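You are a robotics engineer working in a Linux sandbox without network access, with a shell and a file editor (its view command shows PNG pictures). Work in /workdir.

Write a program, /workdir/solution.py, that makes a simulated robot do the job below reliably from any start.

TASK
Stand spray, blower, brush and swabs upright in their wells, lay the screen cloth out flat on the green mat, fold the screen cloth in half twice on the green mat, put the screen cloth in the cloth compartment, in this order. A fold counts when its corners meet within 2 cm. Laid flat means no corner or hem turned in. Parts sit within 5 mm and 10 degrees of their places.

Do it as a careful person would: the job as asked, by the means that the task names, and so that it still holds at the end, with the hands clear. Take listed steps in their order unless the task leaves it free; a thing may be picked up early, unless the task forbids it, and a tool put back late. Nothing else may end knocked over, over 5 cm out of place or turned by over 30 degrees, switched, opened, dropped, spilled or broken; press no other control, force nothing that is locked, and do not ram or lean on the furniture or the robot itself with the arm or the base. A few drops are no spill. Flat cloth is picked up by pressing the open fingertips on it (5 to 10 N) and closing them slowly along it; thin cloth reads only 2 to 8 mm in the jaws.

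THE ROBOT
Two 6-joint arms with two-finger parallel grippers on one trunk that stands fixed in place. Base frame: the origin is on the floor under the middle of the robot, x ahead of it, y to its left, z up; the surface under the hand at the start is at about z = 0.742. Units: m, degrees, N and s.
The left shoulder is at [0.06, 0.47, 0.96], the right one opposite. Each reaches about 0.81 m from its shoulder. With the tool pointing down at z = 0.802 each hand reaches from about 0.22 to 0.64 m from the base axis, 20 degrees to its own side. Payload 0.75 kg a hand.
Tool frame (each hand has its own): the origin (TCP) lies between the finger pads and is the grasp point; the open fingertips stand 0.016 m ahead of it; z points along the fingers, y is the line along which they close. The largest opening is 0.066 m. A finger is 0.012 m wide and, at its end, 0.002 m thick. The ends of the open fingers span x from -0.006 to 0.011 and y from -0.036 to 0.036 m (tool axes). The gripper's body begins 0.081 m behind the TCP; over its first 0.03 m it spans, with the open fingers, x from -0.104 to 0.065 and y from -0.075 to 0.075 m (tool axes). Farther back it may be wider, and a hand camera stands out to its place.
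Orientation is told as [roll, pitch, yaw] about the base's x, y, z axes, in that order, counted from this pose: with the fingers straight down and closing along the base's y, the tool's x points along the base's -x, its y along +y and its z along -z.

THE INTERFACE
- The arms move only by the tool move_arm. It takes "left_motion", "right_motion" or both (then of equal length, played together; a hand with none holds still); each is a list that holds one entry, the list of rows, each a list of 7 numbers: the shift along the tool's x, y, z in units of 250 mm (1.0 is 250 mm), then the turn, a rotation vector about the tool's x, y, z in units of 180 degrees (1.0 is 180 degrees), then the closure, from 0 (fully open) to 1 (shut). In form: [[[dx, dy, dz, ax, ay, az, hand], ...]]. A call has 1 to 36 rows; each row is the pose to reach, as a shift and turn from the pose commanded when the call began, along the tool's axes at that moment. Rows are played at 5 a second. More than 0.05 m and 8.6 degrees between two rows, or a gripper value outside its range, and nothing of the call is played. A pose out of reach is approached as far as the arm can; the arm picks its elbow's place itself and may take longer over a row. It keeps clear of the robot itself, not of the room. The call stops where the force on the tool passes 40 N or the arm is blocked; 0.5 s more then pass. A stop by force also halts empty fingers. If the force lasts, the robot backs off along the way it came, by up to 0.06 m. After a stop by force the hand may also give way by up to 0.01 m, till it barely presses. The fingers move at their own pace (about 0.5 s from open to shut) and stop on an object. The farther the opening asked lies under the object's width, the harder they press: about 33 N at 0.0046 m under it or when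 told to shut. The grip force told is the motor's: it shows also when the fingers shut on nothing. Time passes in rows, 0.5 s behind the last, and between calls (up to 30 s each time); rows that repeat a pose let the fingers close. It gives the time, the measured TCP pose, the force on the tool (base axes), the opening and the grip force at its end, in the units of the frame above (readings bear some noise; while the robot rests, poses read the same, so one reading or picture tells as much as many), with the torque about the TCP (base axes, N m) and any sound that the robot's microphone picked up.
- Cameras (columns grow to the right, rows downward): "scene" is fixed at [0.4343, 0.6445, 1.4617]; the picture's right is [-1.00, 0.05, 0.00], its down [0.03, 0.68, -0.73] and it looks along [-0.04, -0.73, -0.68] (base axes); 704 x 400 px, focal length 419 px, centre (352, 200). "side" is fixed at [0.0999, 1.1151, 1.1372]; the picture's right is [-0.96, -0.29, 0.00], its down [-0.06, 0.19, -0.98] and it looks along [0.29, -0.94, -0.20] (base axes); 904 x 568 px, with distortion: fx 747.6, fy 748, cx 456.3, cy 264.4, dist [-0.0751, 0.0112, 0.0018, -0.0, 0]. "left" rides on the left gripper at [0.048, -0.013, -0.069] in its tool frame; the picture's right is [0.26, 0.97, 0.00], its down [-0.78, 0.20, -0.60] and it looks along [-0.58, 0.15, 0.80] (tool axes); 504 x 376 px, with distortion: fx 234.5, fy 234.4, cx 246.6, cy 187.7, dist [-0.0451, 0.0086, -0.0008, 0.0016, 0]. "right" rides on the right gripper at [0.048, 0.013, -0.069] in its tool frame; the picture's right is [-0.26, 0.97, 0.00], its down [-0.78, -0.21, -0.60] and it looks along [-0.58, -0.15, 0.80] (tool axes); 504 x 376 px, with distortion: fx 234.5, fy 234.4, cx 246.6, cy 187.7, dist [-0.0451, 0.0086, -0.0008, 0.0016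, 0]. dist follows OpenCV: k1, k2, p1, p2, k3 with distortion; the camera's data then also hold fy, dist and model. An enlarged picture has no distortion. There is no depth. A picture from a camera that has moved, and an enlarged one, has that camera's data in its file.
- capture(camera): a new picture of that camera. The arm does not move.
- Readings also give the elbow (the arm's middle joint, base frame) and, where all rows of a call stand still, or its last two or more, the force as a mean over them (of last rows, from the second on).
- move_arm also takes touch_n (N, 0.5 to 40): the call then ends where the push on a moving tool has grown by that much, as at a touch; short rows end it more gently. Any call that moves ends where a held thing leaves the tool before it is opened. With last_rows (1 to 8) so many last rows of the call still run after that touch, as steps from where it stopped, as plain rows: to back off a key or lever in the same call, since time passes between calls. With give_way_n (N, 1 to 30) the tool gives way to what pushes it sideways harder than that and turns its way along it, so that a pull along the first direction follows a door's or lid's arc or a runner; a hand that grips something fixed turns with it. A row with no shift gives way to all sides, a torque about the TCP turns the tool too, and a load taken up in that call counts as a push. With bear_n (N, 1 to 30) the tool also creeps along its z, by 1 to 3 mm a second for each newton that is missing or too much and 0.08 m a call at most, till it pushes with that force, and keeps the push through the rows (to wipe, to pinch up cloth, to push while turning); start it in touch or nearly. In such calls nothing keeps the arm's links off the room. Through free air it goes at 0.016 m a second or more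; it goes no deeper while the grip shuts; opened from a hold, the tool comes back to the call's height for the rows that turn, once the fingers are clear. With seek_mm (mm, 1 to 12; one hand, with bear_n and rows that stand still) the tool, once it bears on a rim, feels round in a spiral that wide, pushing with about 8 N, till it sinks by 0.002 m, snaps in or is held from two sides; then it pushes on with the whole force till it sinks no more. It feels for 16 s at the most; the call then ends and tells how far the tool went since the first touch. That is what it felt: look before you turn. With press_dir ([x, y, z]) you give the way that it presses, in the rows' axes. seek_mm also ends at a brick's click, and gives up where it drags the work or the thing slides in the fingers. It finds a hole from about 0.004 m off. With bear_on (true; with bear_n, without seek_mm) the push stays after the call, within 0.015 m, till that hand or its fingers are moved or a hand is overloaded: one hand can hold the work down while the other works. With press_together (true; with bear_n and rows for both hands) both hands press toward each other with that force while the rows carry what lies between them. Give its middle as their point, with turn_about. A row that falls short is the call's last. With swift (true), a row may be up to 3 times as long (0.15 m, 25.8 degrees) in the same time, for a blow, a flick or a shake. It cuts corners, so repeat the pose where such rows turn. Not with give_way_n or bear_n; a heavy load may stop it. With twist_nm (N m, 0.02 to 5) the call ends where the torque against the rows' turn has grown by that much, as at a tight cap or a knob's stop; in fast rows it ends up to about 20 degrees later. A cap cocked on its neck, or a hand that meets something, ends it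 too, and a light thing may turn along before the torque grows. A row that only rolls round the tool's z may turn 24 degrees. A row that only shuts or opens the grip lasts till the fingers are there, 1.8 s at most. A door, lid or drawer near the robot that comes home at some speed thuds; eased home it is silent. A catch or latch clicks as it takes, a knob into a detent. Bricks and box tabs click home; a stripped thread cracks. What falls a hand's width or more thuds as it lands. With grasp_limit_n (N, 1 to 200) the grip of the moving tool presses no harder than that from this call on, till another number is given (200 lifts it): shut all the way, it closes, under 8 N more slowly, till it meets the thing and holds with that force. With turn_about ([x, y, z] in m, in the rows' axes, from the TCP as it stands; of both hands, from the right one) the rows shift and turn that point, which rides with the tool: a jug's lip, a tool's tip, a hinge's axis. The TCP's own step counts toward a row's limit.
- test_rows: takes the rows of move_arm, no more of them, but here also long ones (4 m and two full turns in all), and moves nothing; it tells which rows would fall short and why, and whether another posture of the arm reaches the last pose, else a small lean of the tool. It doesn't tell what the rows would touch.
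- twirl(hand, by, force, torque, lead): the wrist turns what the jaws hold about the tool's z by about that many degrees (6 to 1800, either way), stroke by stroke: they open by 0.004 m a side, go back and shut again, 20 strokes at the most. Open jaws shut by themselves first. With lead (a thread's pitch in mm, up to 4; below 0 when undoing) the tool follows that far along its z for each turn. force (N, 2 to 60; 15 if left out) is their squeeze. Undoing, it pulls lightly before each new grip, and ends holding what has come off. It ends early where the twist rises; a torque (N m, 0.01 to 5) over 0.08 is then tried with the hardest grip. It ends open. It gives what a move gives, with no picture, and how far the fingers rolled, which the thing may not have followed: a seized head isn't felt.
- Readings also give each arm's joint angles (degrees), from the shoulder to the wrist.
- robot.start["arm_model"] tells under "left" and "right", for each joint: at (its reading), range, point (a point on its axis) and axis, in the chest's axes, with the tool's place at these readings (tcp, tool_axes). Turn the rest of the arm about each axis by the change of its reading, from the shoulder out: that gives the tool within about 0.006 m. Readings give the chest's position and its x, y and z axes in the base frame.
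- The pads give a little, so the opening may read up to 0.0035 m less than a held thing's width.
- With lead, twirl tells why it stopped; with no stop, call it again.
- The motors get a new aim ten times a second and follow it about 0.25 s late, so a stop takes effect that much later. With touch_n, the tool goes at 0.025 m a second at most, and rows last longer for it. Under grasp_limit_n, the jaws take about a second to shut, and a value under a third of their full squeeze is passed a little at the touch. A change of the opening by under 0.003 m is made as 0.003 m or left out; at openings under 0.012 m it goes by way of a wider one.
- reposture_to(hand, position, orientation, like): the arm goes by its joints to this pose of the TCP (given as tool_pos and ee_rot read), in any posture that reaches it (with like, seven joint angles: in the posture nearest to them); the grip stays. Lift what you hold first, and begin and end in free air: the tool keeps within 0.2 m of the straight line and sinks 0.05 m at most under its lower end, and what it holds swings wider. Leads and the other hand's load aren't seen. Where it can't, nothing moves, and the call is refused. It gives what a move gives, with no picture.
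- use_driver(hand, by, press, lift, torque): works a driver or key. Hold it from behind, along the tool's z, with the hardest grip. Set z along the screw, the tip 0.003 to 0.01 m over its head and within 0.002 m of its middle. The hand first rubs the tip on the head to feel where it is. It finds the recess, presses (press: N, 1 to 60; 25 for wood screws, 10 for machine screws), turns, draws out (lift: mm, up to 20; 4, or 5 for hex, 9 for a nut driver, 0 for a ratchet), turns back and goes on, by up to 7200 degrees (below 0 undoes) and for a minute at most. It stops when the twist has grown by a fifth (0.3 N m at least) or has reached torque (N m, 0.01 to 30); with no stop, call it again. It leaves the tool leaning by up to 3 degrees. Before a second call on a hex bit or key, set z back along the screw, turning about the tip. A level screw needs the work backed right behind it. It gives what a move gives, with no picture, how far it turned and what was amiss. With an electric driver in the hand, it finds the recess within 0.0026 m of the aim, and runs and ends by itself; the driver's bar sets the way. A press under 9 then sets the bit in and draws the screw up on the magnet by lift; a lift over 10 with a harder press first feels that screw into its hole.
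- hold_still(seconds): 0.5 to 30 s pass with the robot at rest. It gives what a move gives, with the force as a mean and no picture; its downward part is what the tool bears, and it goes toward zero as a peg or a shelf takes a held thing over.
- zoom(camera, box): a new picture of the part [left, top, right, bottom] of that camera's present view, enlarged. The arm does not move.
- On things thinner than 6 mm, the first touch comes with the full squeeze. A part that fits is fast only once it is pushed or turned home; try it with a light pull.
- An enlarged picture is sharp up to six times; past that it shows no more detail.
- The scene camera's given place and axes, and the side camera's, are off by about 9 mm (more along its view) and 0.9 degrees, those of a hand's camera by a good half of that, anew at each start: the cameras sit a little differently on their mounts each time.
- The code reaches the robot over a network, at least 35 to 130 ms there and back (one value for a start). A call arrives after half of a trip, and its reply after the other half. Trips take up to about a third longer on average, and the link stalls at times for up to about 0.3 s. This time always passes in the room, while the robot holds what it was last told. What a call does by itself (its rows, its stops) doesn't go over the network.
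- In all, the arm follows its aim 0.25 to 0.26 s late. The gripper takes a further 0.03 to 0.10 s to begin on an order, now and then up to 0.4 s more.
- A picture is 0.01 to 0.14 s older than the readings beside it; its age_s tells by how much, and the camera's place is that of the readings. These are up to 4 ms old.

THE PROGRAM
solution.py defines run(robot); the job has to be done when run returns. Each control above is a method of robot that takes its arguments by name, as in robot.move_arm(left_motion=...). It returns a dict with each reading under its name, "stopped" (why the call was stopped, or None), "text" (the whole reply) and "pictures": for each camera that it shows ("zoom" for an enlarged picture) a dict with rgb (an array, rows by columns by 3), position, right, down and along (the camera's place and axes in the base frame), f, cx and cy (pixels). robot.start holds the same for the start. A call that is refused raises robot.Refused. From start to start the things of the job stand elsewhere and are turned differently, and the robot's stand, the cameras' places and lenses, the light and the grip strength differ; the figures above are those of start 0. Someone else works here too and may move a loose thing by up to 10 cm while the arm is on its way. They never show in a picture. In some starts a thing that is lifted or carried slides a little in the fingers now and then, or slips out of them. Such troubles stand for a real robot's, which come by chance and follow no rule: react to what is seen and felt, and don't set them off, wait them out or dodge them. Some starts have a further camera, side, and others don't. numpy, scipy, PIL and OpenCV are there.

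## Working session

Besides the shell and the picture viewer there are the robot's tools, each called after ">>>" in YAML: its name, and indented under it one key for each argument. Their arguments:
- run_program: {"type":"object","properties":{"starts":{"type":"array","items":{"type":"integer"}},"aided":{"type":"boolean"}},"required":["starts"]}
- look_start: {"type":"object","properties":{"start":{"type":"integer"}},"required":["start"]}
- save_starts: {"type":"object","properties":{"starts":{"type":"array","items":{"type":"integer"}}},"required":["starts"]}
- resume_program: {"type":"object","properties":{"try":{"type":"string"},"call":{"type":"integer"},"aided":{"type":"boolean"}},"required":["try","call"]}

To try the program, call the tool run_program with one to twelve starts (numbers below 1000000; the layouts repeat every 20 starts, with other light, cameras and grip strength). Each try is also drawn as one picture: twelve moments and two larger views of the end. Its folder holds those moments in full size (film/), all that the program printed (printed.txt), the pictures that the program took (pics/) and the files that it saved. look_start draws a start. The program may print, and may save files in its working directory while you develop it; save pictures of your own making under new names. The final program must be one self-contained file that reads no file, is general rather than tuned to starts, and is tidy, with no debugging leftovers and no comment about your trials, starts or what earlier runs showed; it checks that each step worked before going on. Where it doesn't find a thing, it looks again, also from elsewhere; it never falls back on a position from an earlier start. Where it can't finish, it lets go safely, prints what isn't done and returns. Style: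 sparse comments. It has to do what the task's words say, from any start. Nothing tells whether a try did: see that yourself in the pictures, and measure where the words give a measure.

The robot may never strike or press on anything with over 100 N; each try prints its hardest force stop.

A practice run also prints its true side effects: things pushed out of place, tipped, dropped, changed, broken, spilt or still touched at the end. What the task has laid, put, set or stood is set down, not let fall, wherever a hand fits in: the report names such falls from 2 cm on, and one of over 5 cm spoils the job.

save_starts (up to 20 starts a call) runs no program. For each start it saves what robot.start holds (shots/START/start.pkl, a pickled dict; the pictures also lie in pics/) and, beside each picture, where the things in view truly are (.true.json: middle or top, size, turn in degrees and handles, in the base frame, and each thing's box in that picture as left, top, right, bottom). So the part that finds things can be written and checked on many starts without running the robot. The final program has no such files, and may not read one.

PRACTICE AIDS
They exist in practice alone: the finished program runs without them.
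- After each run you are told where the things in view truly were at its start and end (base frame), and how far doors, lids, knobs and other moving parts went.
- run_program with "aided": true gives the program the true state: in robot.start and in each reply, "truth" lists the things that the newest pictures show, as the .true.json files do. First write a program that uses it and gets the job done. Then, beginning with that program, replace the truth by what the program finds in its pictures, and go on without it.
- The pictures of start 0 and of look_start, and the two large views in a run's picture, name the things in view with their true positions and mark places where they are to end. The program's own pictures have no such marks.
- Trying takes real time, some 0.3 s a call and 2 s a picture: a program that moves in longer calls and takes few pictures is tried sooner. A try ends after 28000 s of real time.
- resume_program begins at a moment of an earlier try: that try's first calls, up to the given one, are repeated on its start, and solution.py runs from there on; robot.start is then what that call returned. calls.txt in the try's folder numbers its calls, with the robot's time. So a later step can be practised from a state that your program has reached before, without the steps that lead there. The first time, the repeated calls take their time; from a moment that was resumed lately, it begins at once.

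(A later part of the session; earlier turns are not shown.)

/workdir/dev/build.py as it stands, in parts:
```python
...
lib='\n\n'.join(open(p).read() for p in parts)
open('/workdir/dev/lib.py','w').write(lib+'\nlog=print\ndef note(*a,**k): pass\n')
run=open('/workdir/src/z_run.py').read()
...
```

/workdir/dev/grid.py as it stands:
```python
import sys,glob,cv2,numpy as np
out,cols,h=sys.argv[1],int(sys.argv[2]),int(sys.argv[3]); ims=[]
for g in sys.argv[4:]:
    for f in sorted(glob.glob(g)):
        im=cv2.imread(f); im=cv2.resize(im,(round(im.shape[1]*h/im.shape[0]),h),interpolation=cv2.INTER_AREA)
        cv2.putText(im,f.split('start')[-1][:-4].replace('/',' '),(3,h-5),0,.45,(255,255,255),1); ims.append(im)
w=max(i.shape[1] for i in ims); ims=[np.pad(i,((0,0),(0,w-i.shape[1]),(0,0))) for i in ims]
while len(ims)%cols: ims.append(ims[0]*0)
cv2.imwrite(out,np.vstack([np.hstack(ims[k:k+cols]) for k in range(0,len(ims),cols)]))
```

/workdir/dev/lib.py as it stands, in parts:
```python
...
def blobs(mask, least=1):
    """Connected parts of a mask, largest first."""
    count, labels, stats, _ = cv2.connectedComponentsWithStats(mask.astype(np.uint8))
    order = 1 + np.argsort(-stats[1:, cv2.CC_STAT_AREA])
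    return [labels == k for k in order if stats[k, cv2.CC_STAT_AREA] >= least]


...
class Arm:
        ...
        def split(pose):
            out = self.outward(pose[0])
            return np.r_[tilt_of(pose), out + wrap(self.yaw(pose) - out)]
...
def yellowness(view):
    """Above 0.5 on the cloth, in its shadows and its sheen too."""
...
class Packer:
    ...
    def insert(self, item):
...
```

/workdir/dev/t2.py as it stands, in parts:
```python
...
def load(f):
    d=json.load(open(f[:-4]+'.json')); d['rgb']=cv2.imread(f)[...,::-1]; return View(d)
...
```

View /workdir/tmp/g.png

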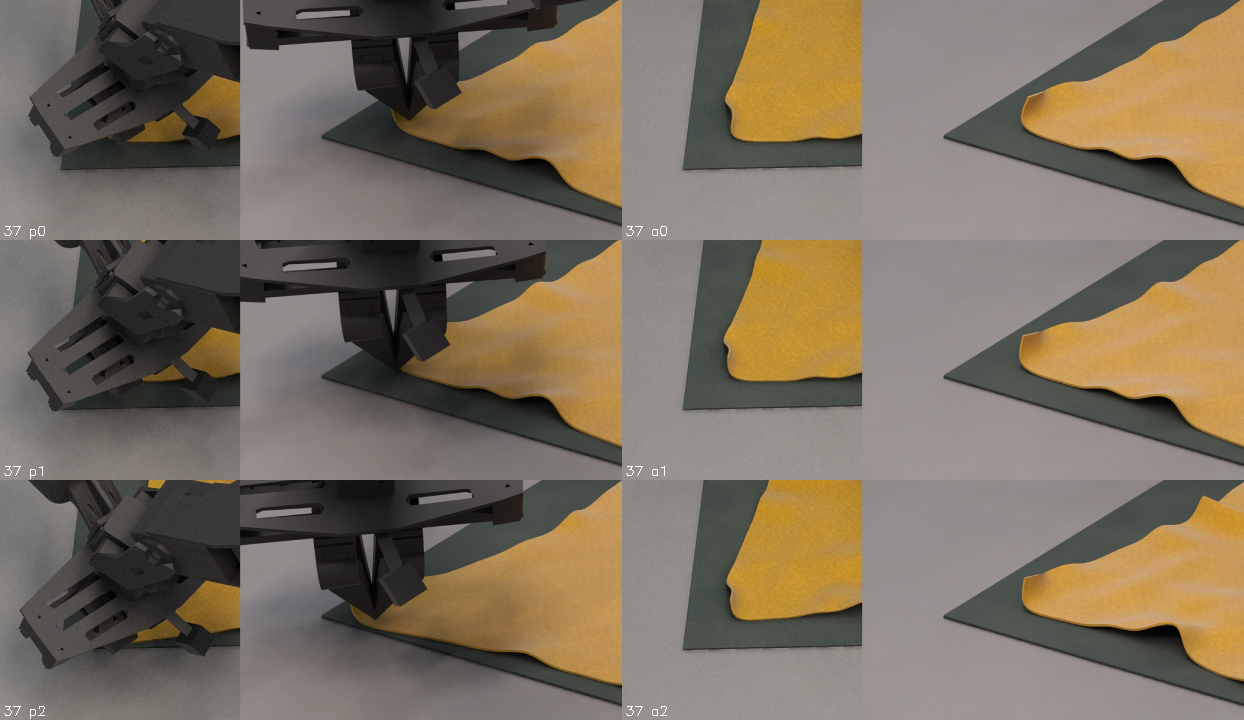

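```bash
cd /workdir; python3 dev/cl.py -b runs/060_start{36,38,43,49} | cut -c1-250 | sed 's/| items.*//'
```

```text
== runs/060_start36
CHECKPOINT items call 229 time 400.7 
n39_look c237 0.26 (a0.220, [0.155, 0.247]) | draw | P0.0018 
n40_look c251 0.26 (a0.256, [0.13, 0.268]) | widen left 0.2619 
n41_look c259 0.27 (a0.250, [0.12, 0.258]) | draw | P0.0018 
n42_look c276 0.42 (a0.468, [0.205, 0.332]) | widen right 0.3160 
n43_look c284 0.43 (a0.426, [0.198, 0.293]) | draw | P0.0027 
n44_look c297 0.46 (a0.442, [0.164, 0.375]) | widen left 0.3663 | P0.0021 | span 0.315 
n46_look c318 0.67 (a0.696, [0.287, 0.295]) | P0.0024 | span 0.228 
n48_look c343 0.87 FLAT sides [-49, -33, -41, 1] z [35, 25, 4, 1] top 35 (a0.875, [0.278, 0.295]) | LEFT-TOOL 5 (left hand) | LEFT-TOOL 4 (right hand) | P0.0018,0.0 | P0.0021 | span 0.226 
n50_look c380 0.97 FLAT sides [-3, -11, -1, -5] z [9, 5, 7, 5] top 13 (a0.991, [0.3, 0.293]) | mis[0.009 0.007] 3.2 | P0.0024,0.0024 | span 0.274 
n52_look c408 0.51 STRIP [3, -6, 10]=12 [-1, -6, 12]=13 (a0.499, [0.15, 0.298]) | mis[0.01 0.008] -2.0 | P0.0024 | second [0.385 -0.244] [0.388 -0.213] [0.397 0.052] 0.0024 
n53_look c427 0.27 (a0.253, [0.157, 0.151]) | mis[0.011 0.012] -1.9 
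n58_stowed c445 0.25 PACKET max 24 [[-4, 6, 4], [-1, -14, 17], [6, 7, 14], [-2, 0, 10]] top 40 (a0.247, [0.16, 0.15]) | off [0. -0.008] 5.0679 (0.0165, 0.0134) | The kit is packed.
== runs/060_start38
CHECKPOINT items call 206 time 377.5 
n37_look c210 0.21 (a0.177, [0.162, 0.218]) | draw | P0.0036 
n38_look c225 0.28 (a0.285, [0.13, 0.29]) | widen left 0.2622 
n39_look c233 0.29 (a0.276, [0.126, 0.281]) | draw | P0.0025 
n40_look c246 0.51 (a0.505, [0.205, 0.382]) | widen right 0.3718 | P0.0018 | span 0.333 
n42_look c268 0.65 (a0.676, [0.299, 0.309]) | P0.0025 | span 0.230 
n44_look c295 0.88 FLAT sides [-47, 1, -75, -18] z [2, 3, 15, 10] top 21 (a0.881, [0.272, 0.297]) | P0.0018,0.0014 | span 0.230 
n46_look c321 1.0 FLAT sides [-6, -1, 0, -7] z [1, 1, 8, 1] top 10 (a1.000, [0.301, 0.295]) | mis[0.006 0.007] 1.4 | P0.0022,0.0022 | span 0.272 
n48_look c350 0.5 STRIP [9, 2, 3]=9 [-20, -7, 0]=21 (a0.503, [0.15, 0.3]) | mis[0.007 0.006] 0.4 | P0.004 | second [0.384 -0.239] [0.385 -0.211] [0.385 0.057] 0.004 
n49_look c370 0.26 PACKET max 30 [[4, 4, 20], [11, 1, 31], [-1, -5, 33], [-15, 0, 16]] top 33 (a0.251, [0.157, 0.145]) | mis[0.009 0.009] -2.0 
n54_stowed c388 0.26 PACKET max 20 [[3, 3, 11], [2, 1, 14], [-1, -11, 18], [-4, 8, 11]] top 28 (a0.256, [0.153, 0.155]) | off [-0.01 -0.009] 6.4334 (0.0060, 0.0067) | The kit is packed.
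== runs/060_start43
CHECKPOINT items call 211 time 388.1 
n38_look c215 0.19 (a0.150, [0.108, 0.23]) | draw | P0.0027 
n39_look c227 0.26 (a0.250, [0.132, 0.266]) | widen left 0.2359 
n40_look c235 0.27 (a0.263, [0.126, 0.277]) | draw | P0.0016 
n41_look c248 0.45 (a0.457, [0.151, 0.394]) | widen right 0.3815 | LEFT-TOOL 4 (left hand) | P0.0 | P0.0023 | span 0.339 
n43_look c281 0.57 (a0.593, [0.279, 0.309]) | P0.002 | span 0.233 
n45_look c310 0.88 FLAT sides [-56, 0, -55, -9] z [1, 4, 25, 16] top 25 (a0.885, [0.265, 0.298]) | mis[0.037 0.004] 1.9 | P0.0016,0.0027 | span 0.232 
n47_look c338 0.98 FLAT sides [1, -12, -13, -1] z [3, 16, 1, 1] top 16 (a0.986, [0.301, 0.297]) | mis[0.014 0.007] 1.8 | P0.0016,0.0023 | span 0.233 
n49_look c367 0.99 FLAT sides [2, 0, -4, -3] z [3, 1, 7, 1] top 10 (a1.001, [0.3, 0.3]) | mis[0.008 0.007] -4.6 | P0.0023,0.0023 | span 0.273 
n51_look c395 0.5 STRIP [2, -3, 5]=6 [4, -4, 6]=8 (a0.512, [0.151, 0.299]) | mis[0.004 0.004] -0.1 | P0.0027 | second [0.392 -0.245] [0.394 -0.217] [0.394 0.052] 0.0027 
n52_look c414 0.26 PACKET max 17 [[1, 4, 1], [-9, -7, 8], [4, 4, 7], [4, 0, 4]] top 21 (a0.250, [0.154, 0.146]) | mis[0.009 0.004] 0.0 
n57_stowed c435 0.26 PACKET max 26 [[1, 9, 3], [-6, -16, 10], [4, 1, 9], [2, 6, 7]] top 31 (a0.251, [0.152, 0.153]) | off [-0.003 -0.] 4.5015 (0.0108, 0.0058) | The kit is packed.
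== runs/060_start49
CHECKPOINT items call 219 time 381.2 
n41_look c223 0.23 (a0.192, [0.146, 0.207]) | draw | P0.0068 
n42_look c237 0.28 (a0.293, [0.134, 0.299]) | widen left 0.2713 
n43_look c245 0.28 (a0.270, [0.135, 0.288]) | draw | P0.0013 
n44_look c262 0.42 (a0.445, [0.16, 0.399]) | widen right 0.3701 | P0.0022 | span 0.315 
n46_look c283 0.66 (a0.685, [0.303, 0.305]) | P0.0022 | span 0.248 
n48_look c313 1.0 FLAT sides [3, 1, -7, -1] z [-1, 1, 5, 3] top 12 (a1.011, [0.3, 0.3]) | mis[0.007 0.006] -10.6 | LEFT-TOOL 5 (left hand) | P0.002,0.002 | span 0.231 
n50_look c341 0.98 FLAT sides [-13, 2, -2, -12] z [1, 4, 8, 10] top 10 (a0.998, [0.298, 0.299]) | mis[0.009 0.009] 4.3 | P0.0024,0.0024 | span 0.271 
n52_look c369 0.52 STRIP [6, -2, 2]=6 [1, 5, 13]=13 (a0.506, [0.15, 0.302]) | mis[0.005 0.007] -0.9 | P0.0101 | second [0.388 -0.245] [0.39 -0.218] [0.395 0.053] 0.0101 
n53_look c389 0.31 (a0.284, [0.176, 0.172]) | mis[0.031 0.029] 0.0 | draw | P0.0013 
n54_look c404 0.53 (a0.552, [0.188, 0.37]) | widen left 0.3802 | P0.0018 | span 0.356 
n56_look c427 0.61 (a0.637, [0.302, 0.294]) | P0.0018 | span 0.248 
n58_look c455 0.99 FLAT sides [0, 0, 1, -7] z [1, 1, 6, 5] top 10 (a1.006, [0.302, 0.3]) | mis[0.007 0.006] -7.6 | LEFT-TOOL 4 (left hand) | P0.0024,0.0022 | span 0.272 
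n60_look c485 0.52 STRIP [5, 3, 4]=7 [6, -2, 6]=8 (a0.512, [0.151, 0.299]) | mis[0.004 0.004] -0.9 | P0.0066 | second [0.389 -0.246] [0.392 -0.219] [0.394 0.051] 0.0066 
n61_look c505 0.26 PACKET max 21 [[-5, -3, 1], [-2, 4, 21], [5, 2, 10], [2, -4, 4]] top 21 (a0.249, [0.159, 0.145]) | mis[0.017 0.016] -2.2 
n66_stowed c524 0.26 PACKET max 11 [[-3, -2, 3], [0, 0, 14], [3, 1, 6], [1, -1, 4]] top 23 (a0.257, [0.153, 0.152]) | off [-0.006 -0.006] 1.6228 (0.0072, 0.0055) | The kit is packed.
```

```bash
cd /workdir && python3 dev/cl.py -b runs/060_start{39,45} | cut -c1-170 | sed 's/move_arm.*/…/' | awk '/^==/{n=0} n++<17'
```

```text
== runs/060_start39
CHECKPOINT items call 220 time 389.4 
n38_look c224 0.19 (a0.161, [0.106, 0.218]) | draw | P0.0068 
n39_look c238 0.32 (a0.326, [0.175, 0.252]) | widen left 0.2296 
n40_look c246 0.34 (a0.322, [0.181, 0.238]) | draw | P0.0023 
n41_look c262 0.33 (a0.321, [0.155, 0.282]) | widen left 0.2789 
n42_look c270 0.35 (a0.333, [0.157, 0.285]) | draw | P0.0021 
n43_look c284 0.39 (a0.379, [0.125, 0.4]) | widen right 0.3849 | LEFT-TOOL 4 (left hand) | P0.0018 | span 0.339 
n45_look c309 0.65 (a0.671, [0.296, 0.302]) 
n46_look c316 0.66 (a0.658, [0.283, 0.301]) | draw | P0.0068 | LEFT-TOOL 20 (right hand) | LOST draw_out>carry 
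n47_look c333 0.22 (a0.203, [0.171, 0.152]) | draw | P0.0018 
n48_look c346 0.28 (a0.295, [0.142, 0.242]) | widen left 0.2339 
n49_look c354 0.28 (a0.265, [0.185, 0.178]) | draw | P0.0018 
n50_look c367 0.41 (a0.405, [0.154, 0.393]) | widen right 0.3640 | P0.0018 | span 0.331 
n52_look c388 0.54 (a0.560, [0.206, 0.413]) | P0.0018 | span 0.231 
n54_look c413 0.57 (a0.567, [0.272, 0.237]) |  [417] …
n56_look c455 0.68 (a0.676, [0.3, 0.234]) | draw | P0.0018 
== runs/060_start45
CHECKPOINT items call 224 time 395.5 
n37_look c228 0.2 (a0.172, [0.085, 0.256]) | draw | P0.0024 
n38_look c245 0.37 (a0.366, [0.162, 0.319]) | widen left 0.3229 
n39_look c253 0.41 (a0.401, [0.159, 0.333]) | draw | P0.0061 
n40_look c268 0.35 (a0.353, [0.126, 0.358]) | widen right 0.3403 
n41_look c276 0.37 (a0.351, [0.127, 0.357]) | draw | P0.0031 
n42_look c290 0.29 (a0.271, [0.121, 0.339]) | widen left 0.3400 
n43_look c298 0.31 (a0.284, [0.117, 0.358]) | draw | P0.0019 
n44_look c313 0.33 (a0.328, [0.13, 0.386]) | widen right 0.3735 | P0.002 | span 0.319 
n46_look c338 0.44 (a0.476, [0.199, 0.408]) | P0.0014 | span 0.234 
n48_look c367 0.93 FLAT sides [-40, -36, -2, -3] z [26, 1, 1, 17] top 26 (a0.949, [0.3, 0.294]) | mis[0.029 0.016] -3.6 | P0.0019,0.0024 | span 0.224 
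n50_look c394 0.95 FLAT sides [-17, -23, -19, -1] z [1, 16, 6, 1] top 16 (a0.971, [0.301, 0.294]) | mis[0.012 0.01] 1.1 | P0.0024,0.0024 | span 0.229 
n52_look c424 0.96 FLAT sides [-27, -35, -5, -14] z [20, 1, 1, 21] top 21 (a0.989, [0.3, 0.298]) | mis[0.016 0.017] -2.5 |  [433] …
n53_look c480 0.93 FLAT sides [-26, -30, -10, -41] z [20, 1, 1, 21] top 21 (a0.953, [0.291, 0.294]) | mis[0.014 0.017] -3.6 |  [489] …
n55_look c512 0.94 FLAT sides [-10, -36, -8, -21] z [1, 15, 14, 1] top 16 (a0.958, [0.292, 0.296]) | mis[0.023 0.013] -6.0 | P0.0026,0.0024 | span 0.227 
n57_look c542 0.96 FLAT sides [-18, -26, 4, -23] z [19, 1, 1, 17] top 19 (a0.993, [0.297, 0.299]) | mis[0.015 0.015] -2.9 | P0.0026,0.0024 | span 0.225 
```

```bash
cd /workdir && grep -E "n53_look" runs/060_start36/log.txt | cut -c1-200; python3 dev/grid.py tmp/g.png 5 300 runs/060_start36/n5[23]_look.png runs/060_start38/n4[89]_look.png runs/060_start43/n52_look.png runs/060_start49/n5[23]_look.png runs/060_start49/n61_look.png runs/060_start35/n10[12]_look.png
```

```text
n53_look c 427 t 755.6 w 1392 [[0.463, 0.045, 0.743], [0.415, -0.016, 0.756], [0.474, 0.055, 0.75], [0.468, 0.041, 0.748]] 0.27  [0.066, 0.066] ('area 0.253', [0.157, 0.151])
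```

View /workdir/tmp/g.png

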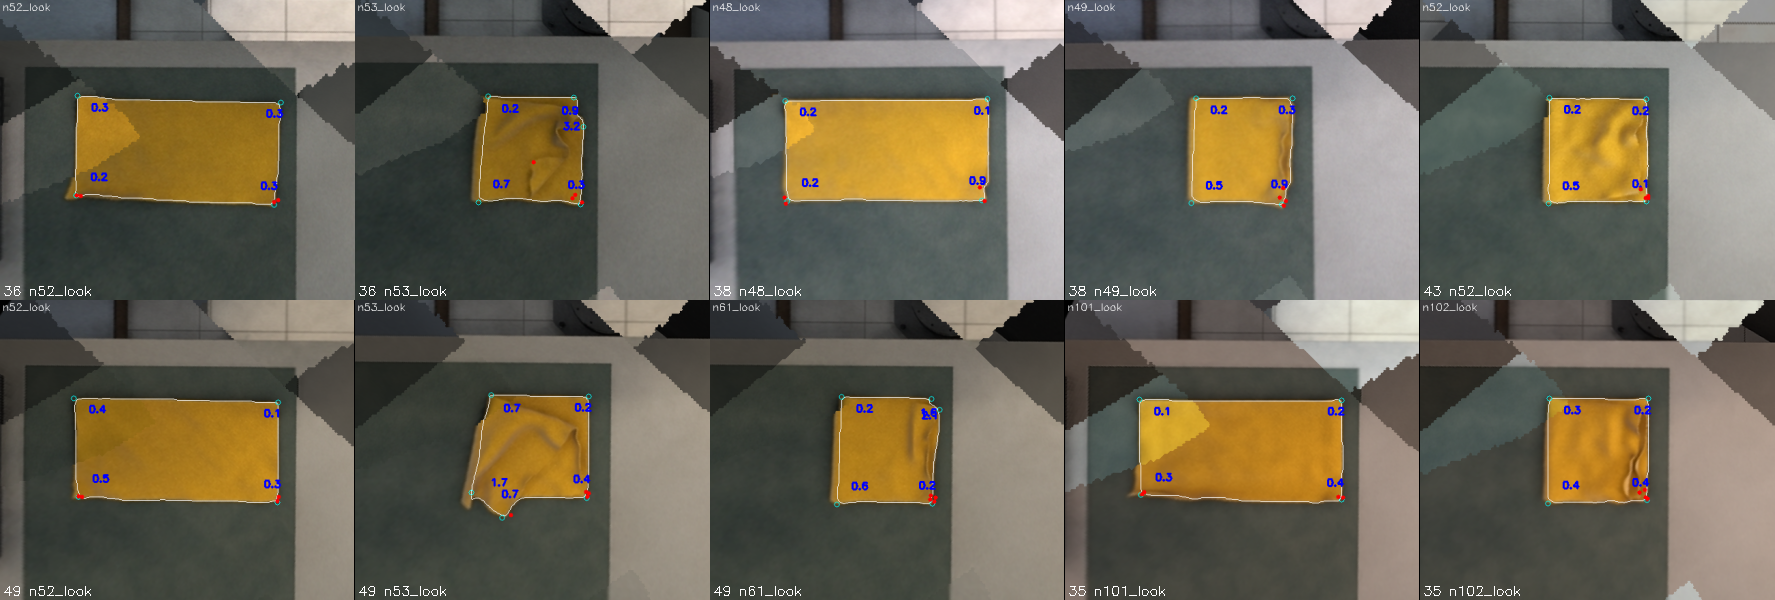

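```bash
cd /workdir && cat dev/x28.py; ls runs/05[3-7]_start32/*.png | tr '\n' ' '; for r in 054 055 056 057; do grep -E "VARIANT|scoop|pinched|PACKET" runs/${r}_start32/log.txt | cut -c1-170; done
```

```text
def run(robot):
  try:
    rig, th = adopt(robot, '/workdir/runs/039_start32/items.ckpt', 355); mat = th['mat']; P = packer_of(rig, th)
    D = folder_of(rig, mat, P, (.39, -.1)); F = D.fingers; arms = rig.arms; R = arms['right']
    op, short, flat, h, wide = [(.036, .027, .9, .022, .04), (.036, .015, .7, .018, .04), (.036, .012, .7, .018, .022), (.032, .02, .8, .022, .04)][variant()]
    strip = D.look(); start, end = strip.corners().mean(0); way = unit(end - start)
    start, end = start + HALO * way, end - HALO * way
    rig.park('left')
    mid = (start + end) / 2
    yaw = F.scoop(strip, start, way, [(at(mid, .86), 0), (at(end, .77), 0)], op)
    tip = F.tip('right')[:2]; depth = (tip - start) @ way; log('depth', depth, 'aside', (tip - start) @ left_of(way))
    radius = norm(end - start) / 2 - depth - short / 2
    def key(angle):
        a = np.radians(angle)
        return F.pose('right', at(tip + way * radius * (1 - np.cos(a)), MAT_Z + h + (flat * radius - h) * np.sin(a)), yaw)
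    ks = [key(a) for a in (25, 50, 75, 100, 125, 150, 180)]
    F.carry(.1, right=ks); shot(rig, 's4', mid + .08 * way, .1, .05); log(F.tip('right'), {k: v for k, v in rig.robot.truth['screen cloth'].items() if k in ('centre', 'size', 'middle')})
    rig.jaws({'right': wide}, rows=3); shot(rig, 's5', mid + .08 * way, .1, .05)
    g = R.goal
    rig.move(speed=.08, right=[(g[0] + at(way, 0) * .03 + .012 * UP, g[1]), (g[0] + at(way, 0) * .06 + .08 * UP, g[1])]); rig.park('right')
    shot(rig, 's6', mid + .075 * way, .09, .02)
  except Exception: log(traceback.format_exc())
runs/053_start32/film.png runs/053_start32/n01_look.png runs/053_start32/s1.png runs/053_start32/s1s.png runs/053_start32/s2.png runs/053_start32/s2s.png runs/053_start32/s3.png runs/053_start32/s3s.png runs/053_start32/s4.png runs/053_start32/s4s.png runs/053_start32/s5.png runs/053_start32/s5s.png runs/053_start32/s6.png runs/053_start32/s6s.png runs/054_start32/film.png runs/054_start32/n01_look.png runs/054_start32/s4.png runs/054_start32/s4s.png runs/054_start32/s5.png runs/054_start32/s5s.png runs/054_start32/s6.png runs/054_start32/s6s.png runs/055_start32/film.png runs/055_start32/n01_look.png runs/055_start32/s4.png runs/055_start32/s4s.png runs/055_start32/s5.png runs/055_start32/s5s.png runs/055_start32/s6.png runs/055_start32/s6s.png runs/056_start32/film.png runs/056_start32/n01_look.png runs/056_start32/s4.png runs/056_start32/s4s.png runs/056_start32/s5.png runs/056_start32/s5s.png runs/056_start32/s6.png runs/056_start32/s6s.png runs/057_start32/film.png runs/057_start32/n01_look.png runs/057_start32/s4.png runs/057_start32/s4s.png runs/057_start32/s5.png runs/057_start32/s5s.png runs/057_start32/s6.png runs/057_start32/s6s.png VARIANT 0
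pinched [('right', 0.004)]
s5 [[460, 51, 747], [468, 29, 771], [461, 9, 776], [457, 48, 744]] PACKET max 51 [[-2, 17, 5], [7, -5, 29], [-1, -25, 34], [-5, 14, 2]] top 50 [0.0659, 0.0402]
s6 [[460, 51, 747], [466, 45, 755], [461, 43, 756], [457, 48, 744]] PACKET max 14 [[-1, 4, 5], [5, -2, 13], [0, -4, 14], [-4, 1, 2]] top 20 [0.0659, 0.0402]
VARIANT 1
pinched [('right', 0.0042)]
s4 [[460, 52, 747], [457, -15, 760], [452, -15, 755], [457, 49, 744]] PACKET max 68 [[4, 34, 5], [1, -33, 18], [-5, -33, 13], [1, 31, 2]] top 57 [0.0659, 0.0042]
s5 [[460, 52, 747], [465, 44, 763], [460, 42, 763], [457, 49, 744]] PACKET max 21 [[-1, 5, 5], [5, -3, 21], [-1, -5, 21], [-4, 2, 2]] top 25 [0.0659, 0.0402]
s6 [[460, 52, 747], [467, 47, 755], [461, 45, 755], [457, 49, 744]] PACKET max 15 [[-1, 4, 5], [6, -1, 13], [0, -3, 13], [-4, 1, 2]] top 20 [0.0659, 0.0402]
VARIANT 2
pinched [('right', 0.0045)]
s4 [[460, 51, 747], [457, -10, 758], [451, -10, 753], [457, 48, 744]] PACKET max 62 [[4, 31, 5], [1, -30, 16], [-5, -30, 11], [1, 28, 2]] top 49 [0.0659, 0.0046]
s5 [[460, 51, 747], [465, 37, 770], [459, 34, 771], [457, 48, 744]] PACKET max 30 [[0, 8, 5], [5, -5, 28], [-1, -8, 29], [-3, 6, 2]] top 44 [0.0659, 0.0221]
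s6 [[460, 51, 747], [466, 49, 754], [460, 47, 754], [457, 48, 744]] PACKET max 13 [[-1, 2, 5], [5, 0, 12], [-1, -2, 12], [-4, -1, 2]] top 20 [0.0659, 0.0221]
VARIANT 3
pinched [('right', 0.0027)]
s4 [[461, 51, 747], [454, 33, 769], [448, 10, 770], [458, 49, 744]] PACKET max 48 [[6, 15, 5], [-1, -3, 27], [-7, -26, 28], [3, 13, 2]] top 40 [0.0659, 0.0027]
s5 [[461, 51, 747], [451, 43, 755], [446, 30, 758], [458, 49, 744]] PACKET max 28 [[7, 8, 5], [-3, 0, 13], [-8, -13, 16], [4, 6, 2]] top 29 [0.0659, 0.0397]
s6 [[461, 51, 746], [451, 44, 752], [445, 32, 755], [458, 49, 744]] PACKET max 26 [[7, 7, 4], [-3, 0, 10], [-9, -12, 13], [4, 5, 2]] top 28 [0.0659, 0.0397]
```

```bash
cd /workdir && python3 dev/grid.py tmp/g.png 4 250 runs/053_start32/s[1234].png runs/053_start32/s[1234]s.png runs/055_start32/s[46].png runs/057_start32/s[46].png
```

```text
(no output)
```

View /workdir/tmp/g.png

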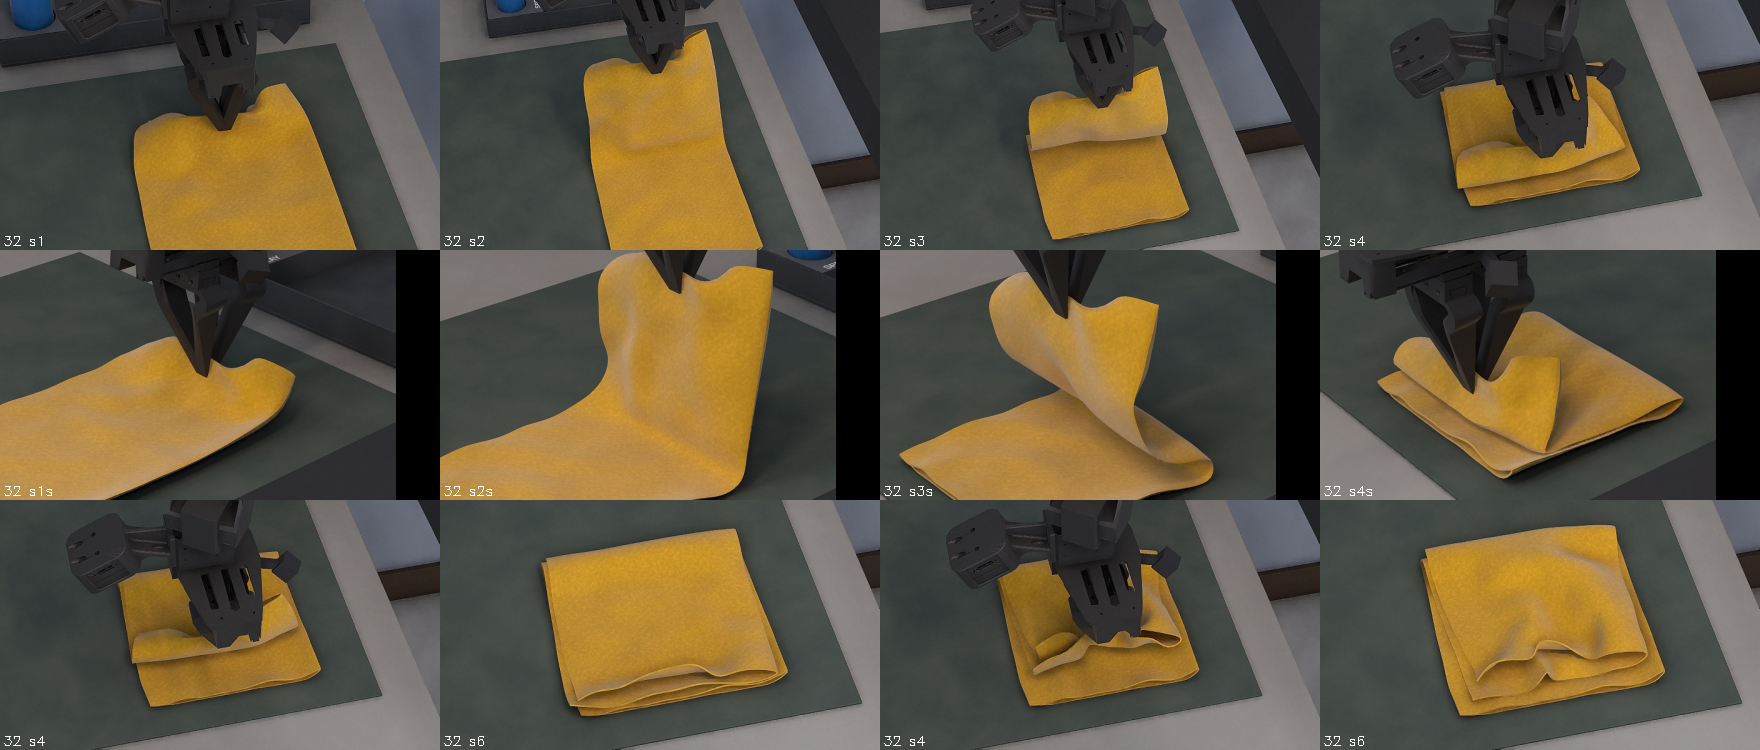

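```bash
cd /workdir && grep -E "^n4[6-9]|^n54" runs/060_start38/log.txt | cut -c1-190; cat > dev/views.py <<'E'
"""views.py out pkl...: crops of the stored views around the cloth"""
import sys,pickle,cv2,numpy as np
sys.path.insert(0,'/workdir/dev'); from lib import *
rows=[]
for f in sys.argv[2:]:
    vs,t=pickle.load(open(f,'rb')); ims=[]
    for d in vs[-3:]:
        v=object.__new__(View); v.__dict__.update(d); m=yellowness(v)>.5; b=blobs(m,50)
        ys,xs=np.nonzero(b[0]) if b else np.nonzero(np.ones_like(m)); cx,cy=(xs.min()+xs.max())/2,(ys.min()+ys.max())/2; r=max(np.ptp(xs)/1.4,np.ptp(ys))*.58
        s=280/(2*r); M=np.array([[s,0,196-s*cx],[0,s,140-s*cy]]); im=cv2.warpAffine(np.ascontiguousarray(v.rgb[...,::-1]),M,(392,280),flags=cv2.INTER_CUBIC)
        cv2.putText(im,f.split('start')[-1][:-4]+' '+d['camera'],(3,14),0,.45,(255,255,255),1); ims.append(im)
    rows.append(np.hstack(ims+[np.zeros_like(ims[0])]*(3-len(ims))))
cv2.imwrite(sys.argv[1],np.vstack(rows))
E
python3 dev/views.py tmp/g.png runs/060_start38/n4[89]_look.pkl runs/060_start35/n102_look.pkl runs/060_start49/n53_look.pkl
```

```text
n46_look c 321 t 593.8 w 1010 [[0.585, 0.056, 0.743], [0.594, -0.237, 0.743], [0.3, -0.241, 0.75], [0.297, 0.046, 0.743]] 1.0 FLAT sides [-6, -1, 0, -7] z [1, 1, 8, 1] top 10 [0.0659, 0.0659
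n47_hung c 339 t 628.4 w 1104 [[0.46, 0.048, 0.761], [0.458, -0.244, 0.755], [0.451, -0.243, 0.759], [0.459, 0.041, 0.769]] 0.07  [0.0022, 0.0022] 
n48_look c 350 t 641.6 w 1151 [[0.459, 0.052, 0.76], [0.463, -0.24, 0.746], [0.454, -0.242, 0.743], [0.439, 0.045, 0.76]] 0.5 STRIP [9, 2, 3]=9 [-20, -7, 0]=21 [0.0659, 0.0659] ('area 0.503'
n49_look c 370 t 674.6 w 1224 [[0.458, 0.045, 0.762], [0.465, 0.042, 0.773], [0.453, 0.036, 0.775], [0.439, 0.041, 0.758]] 0.26 PACKET max 30 [[4, 4, 20], [11, 1, 31], [-1, -5, 33], [-15, 0,
n54_stowed c 388 t 710.7 w 1326 [[0.439, -0.386, 0.753], [0.438, -0.388, 0.756], [0.436, -0.4, 0.76], [0.433, -0.381, 0.753]] 0.26 PACKET max 20 [[3, 3, 11], [2, 1, 14], [-1, -11, 18], [-4, 
```

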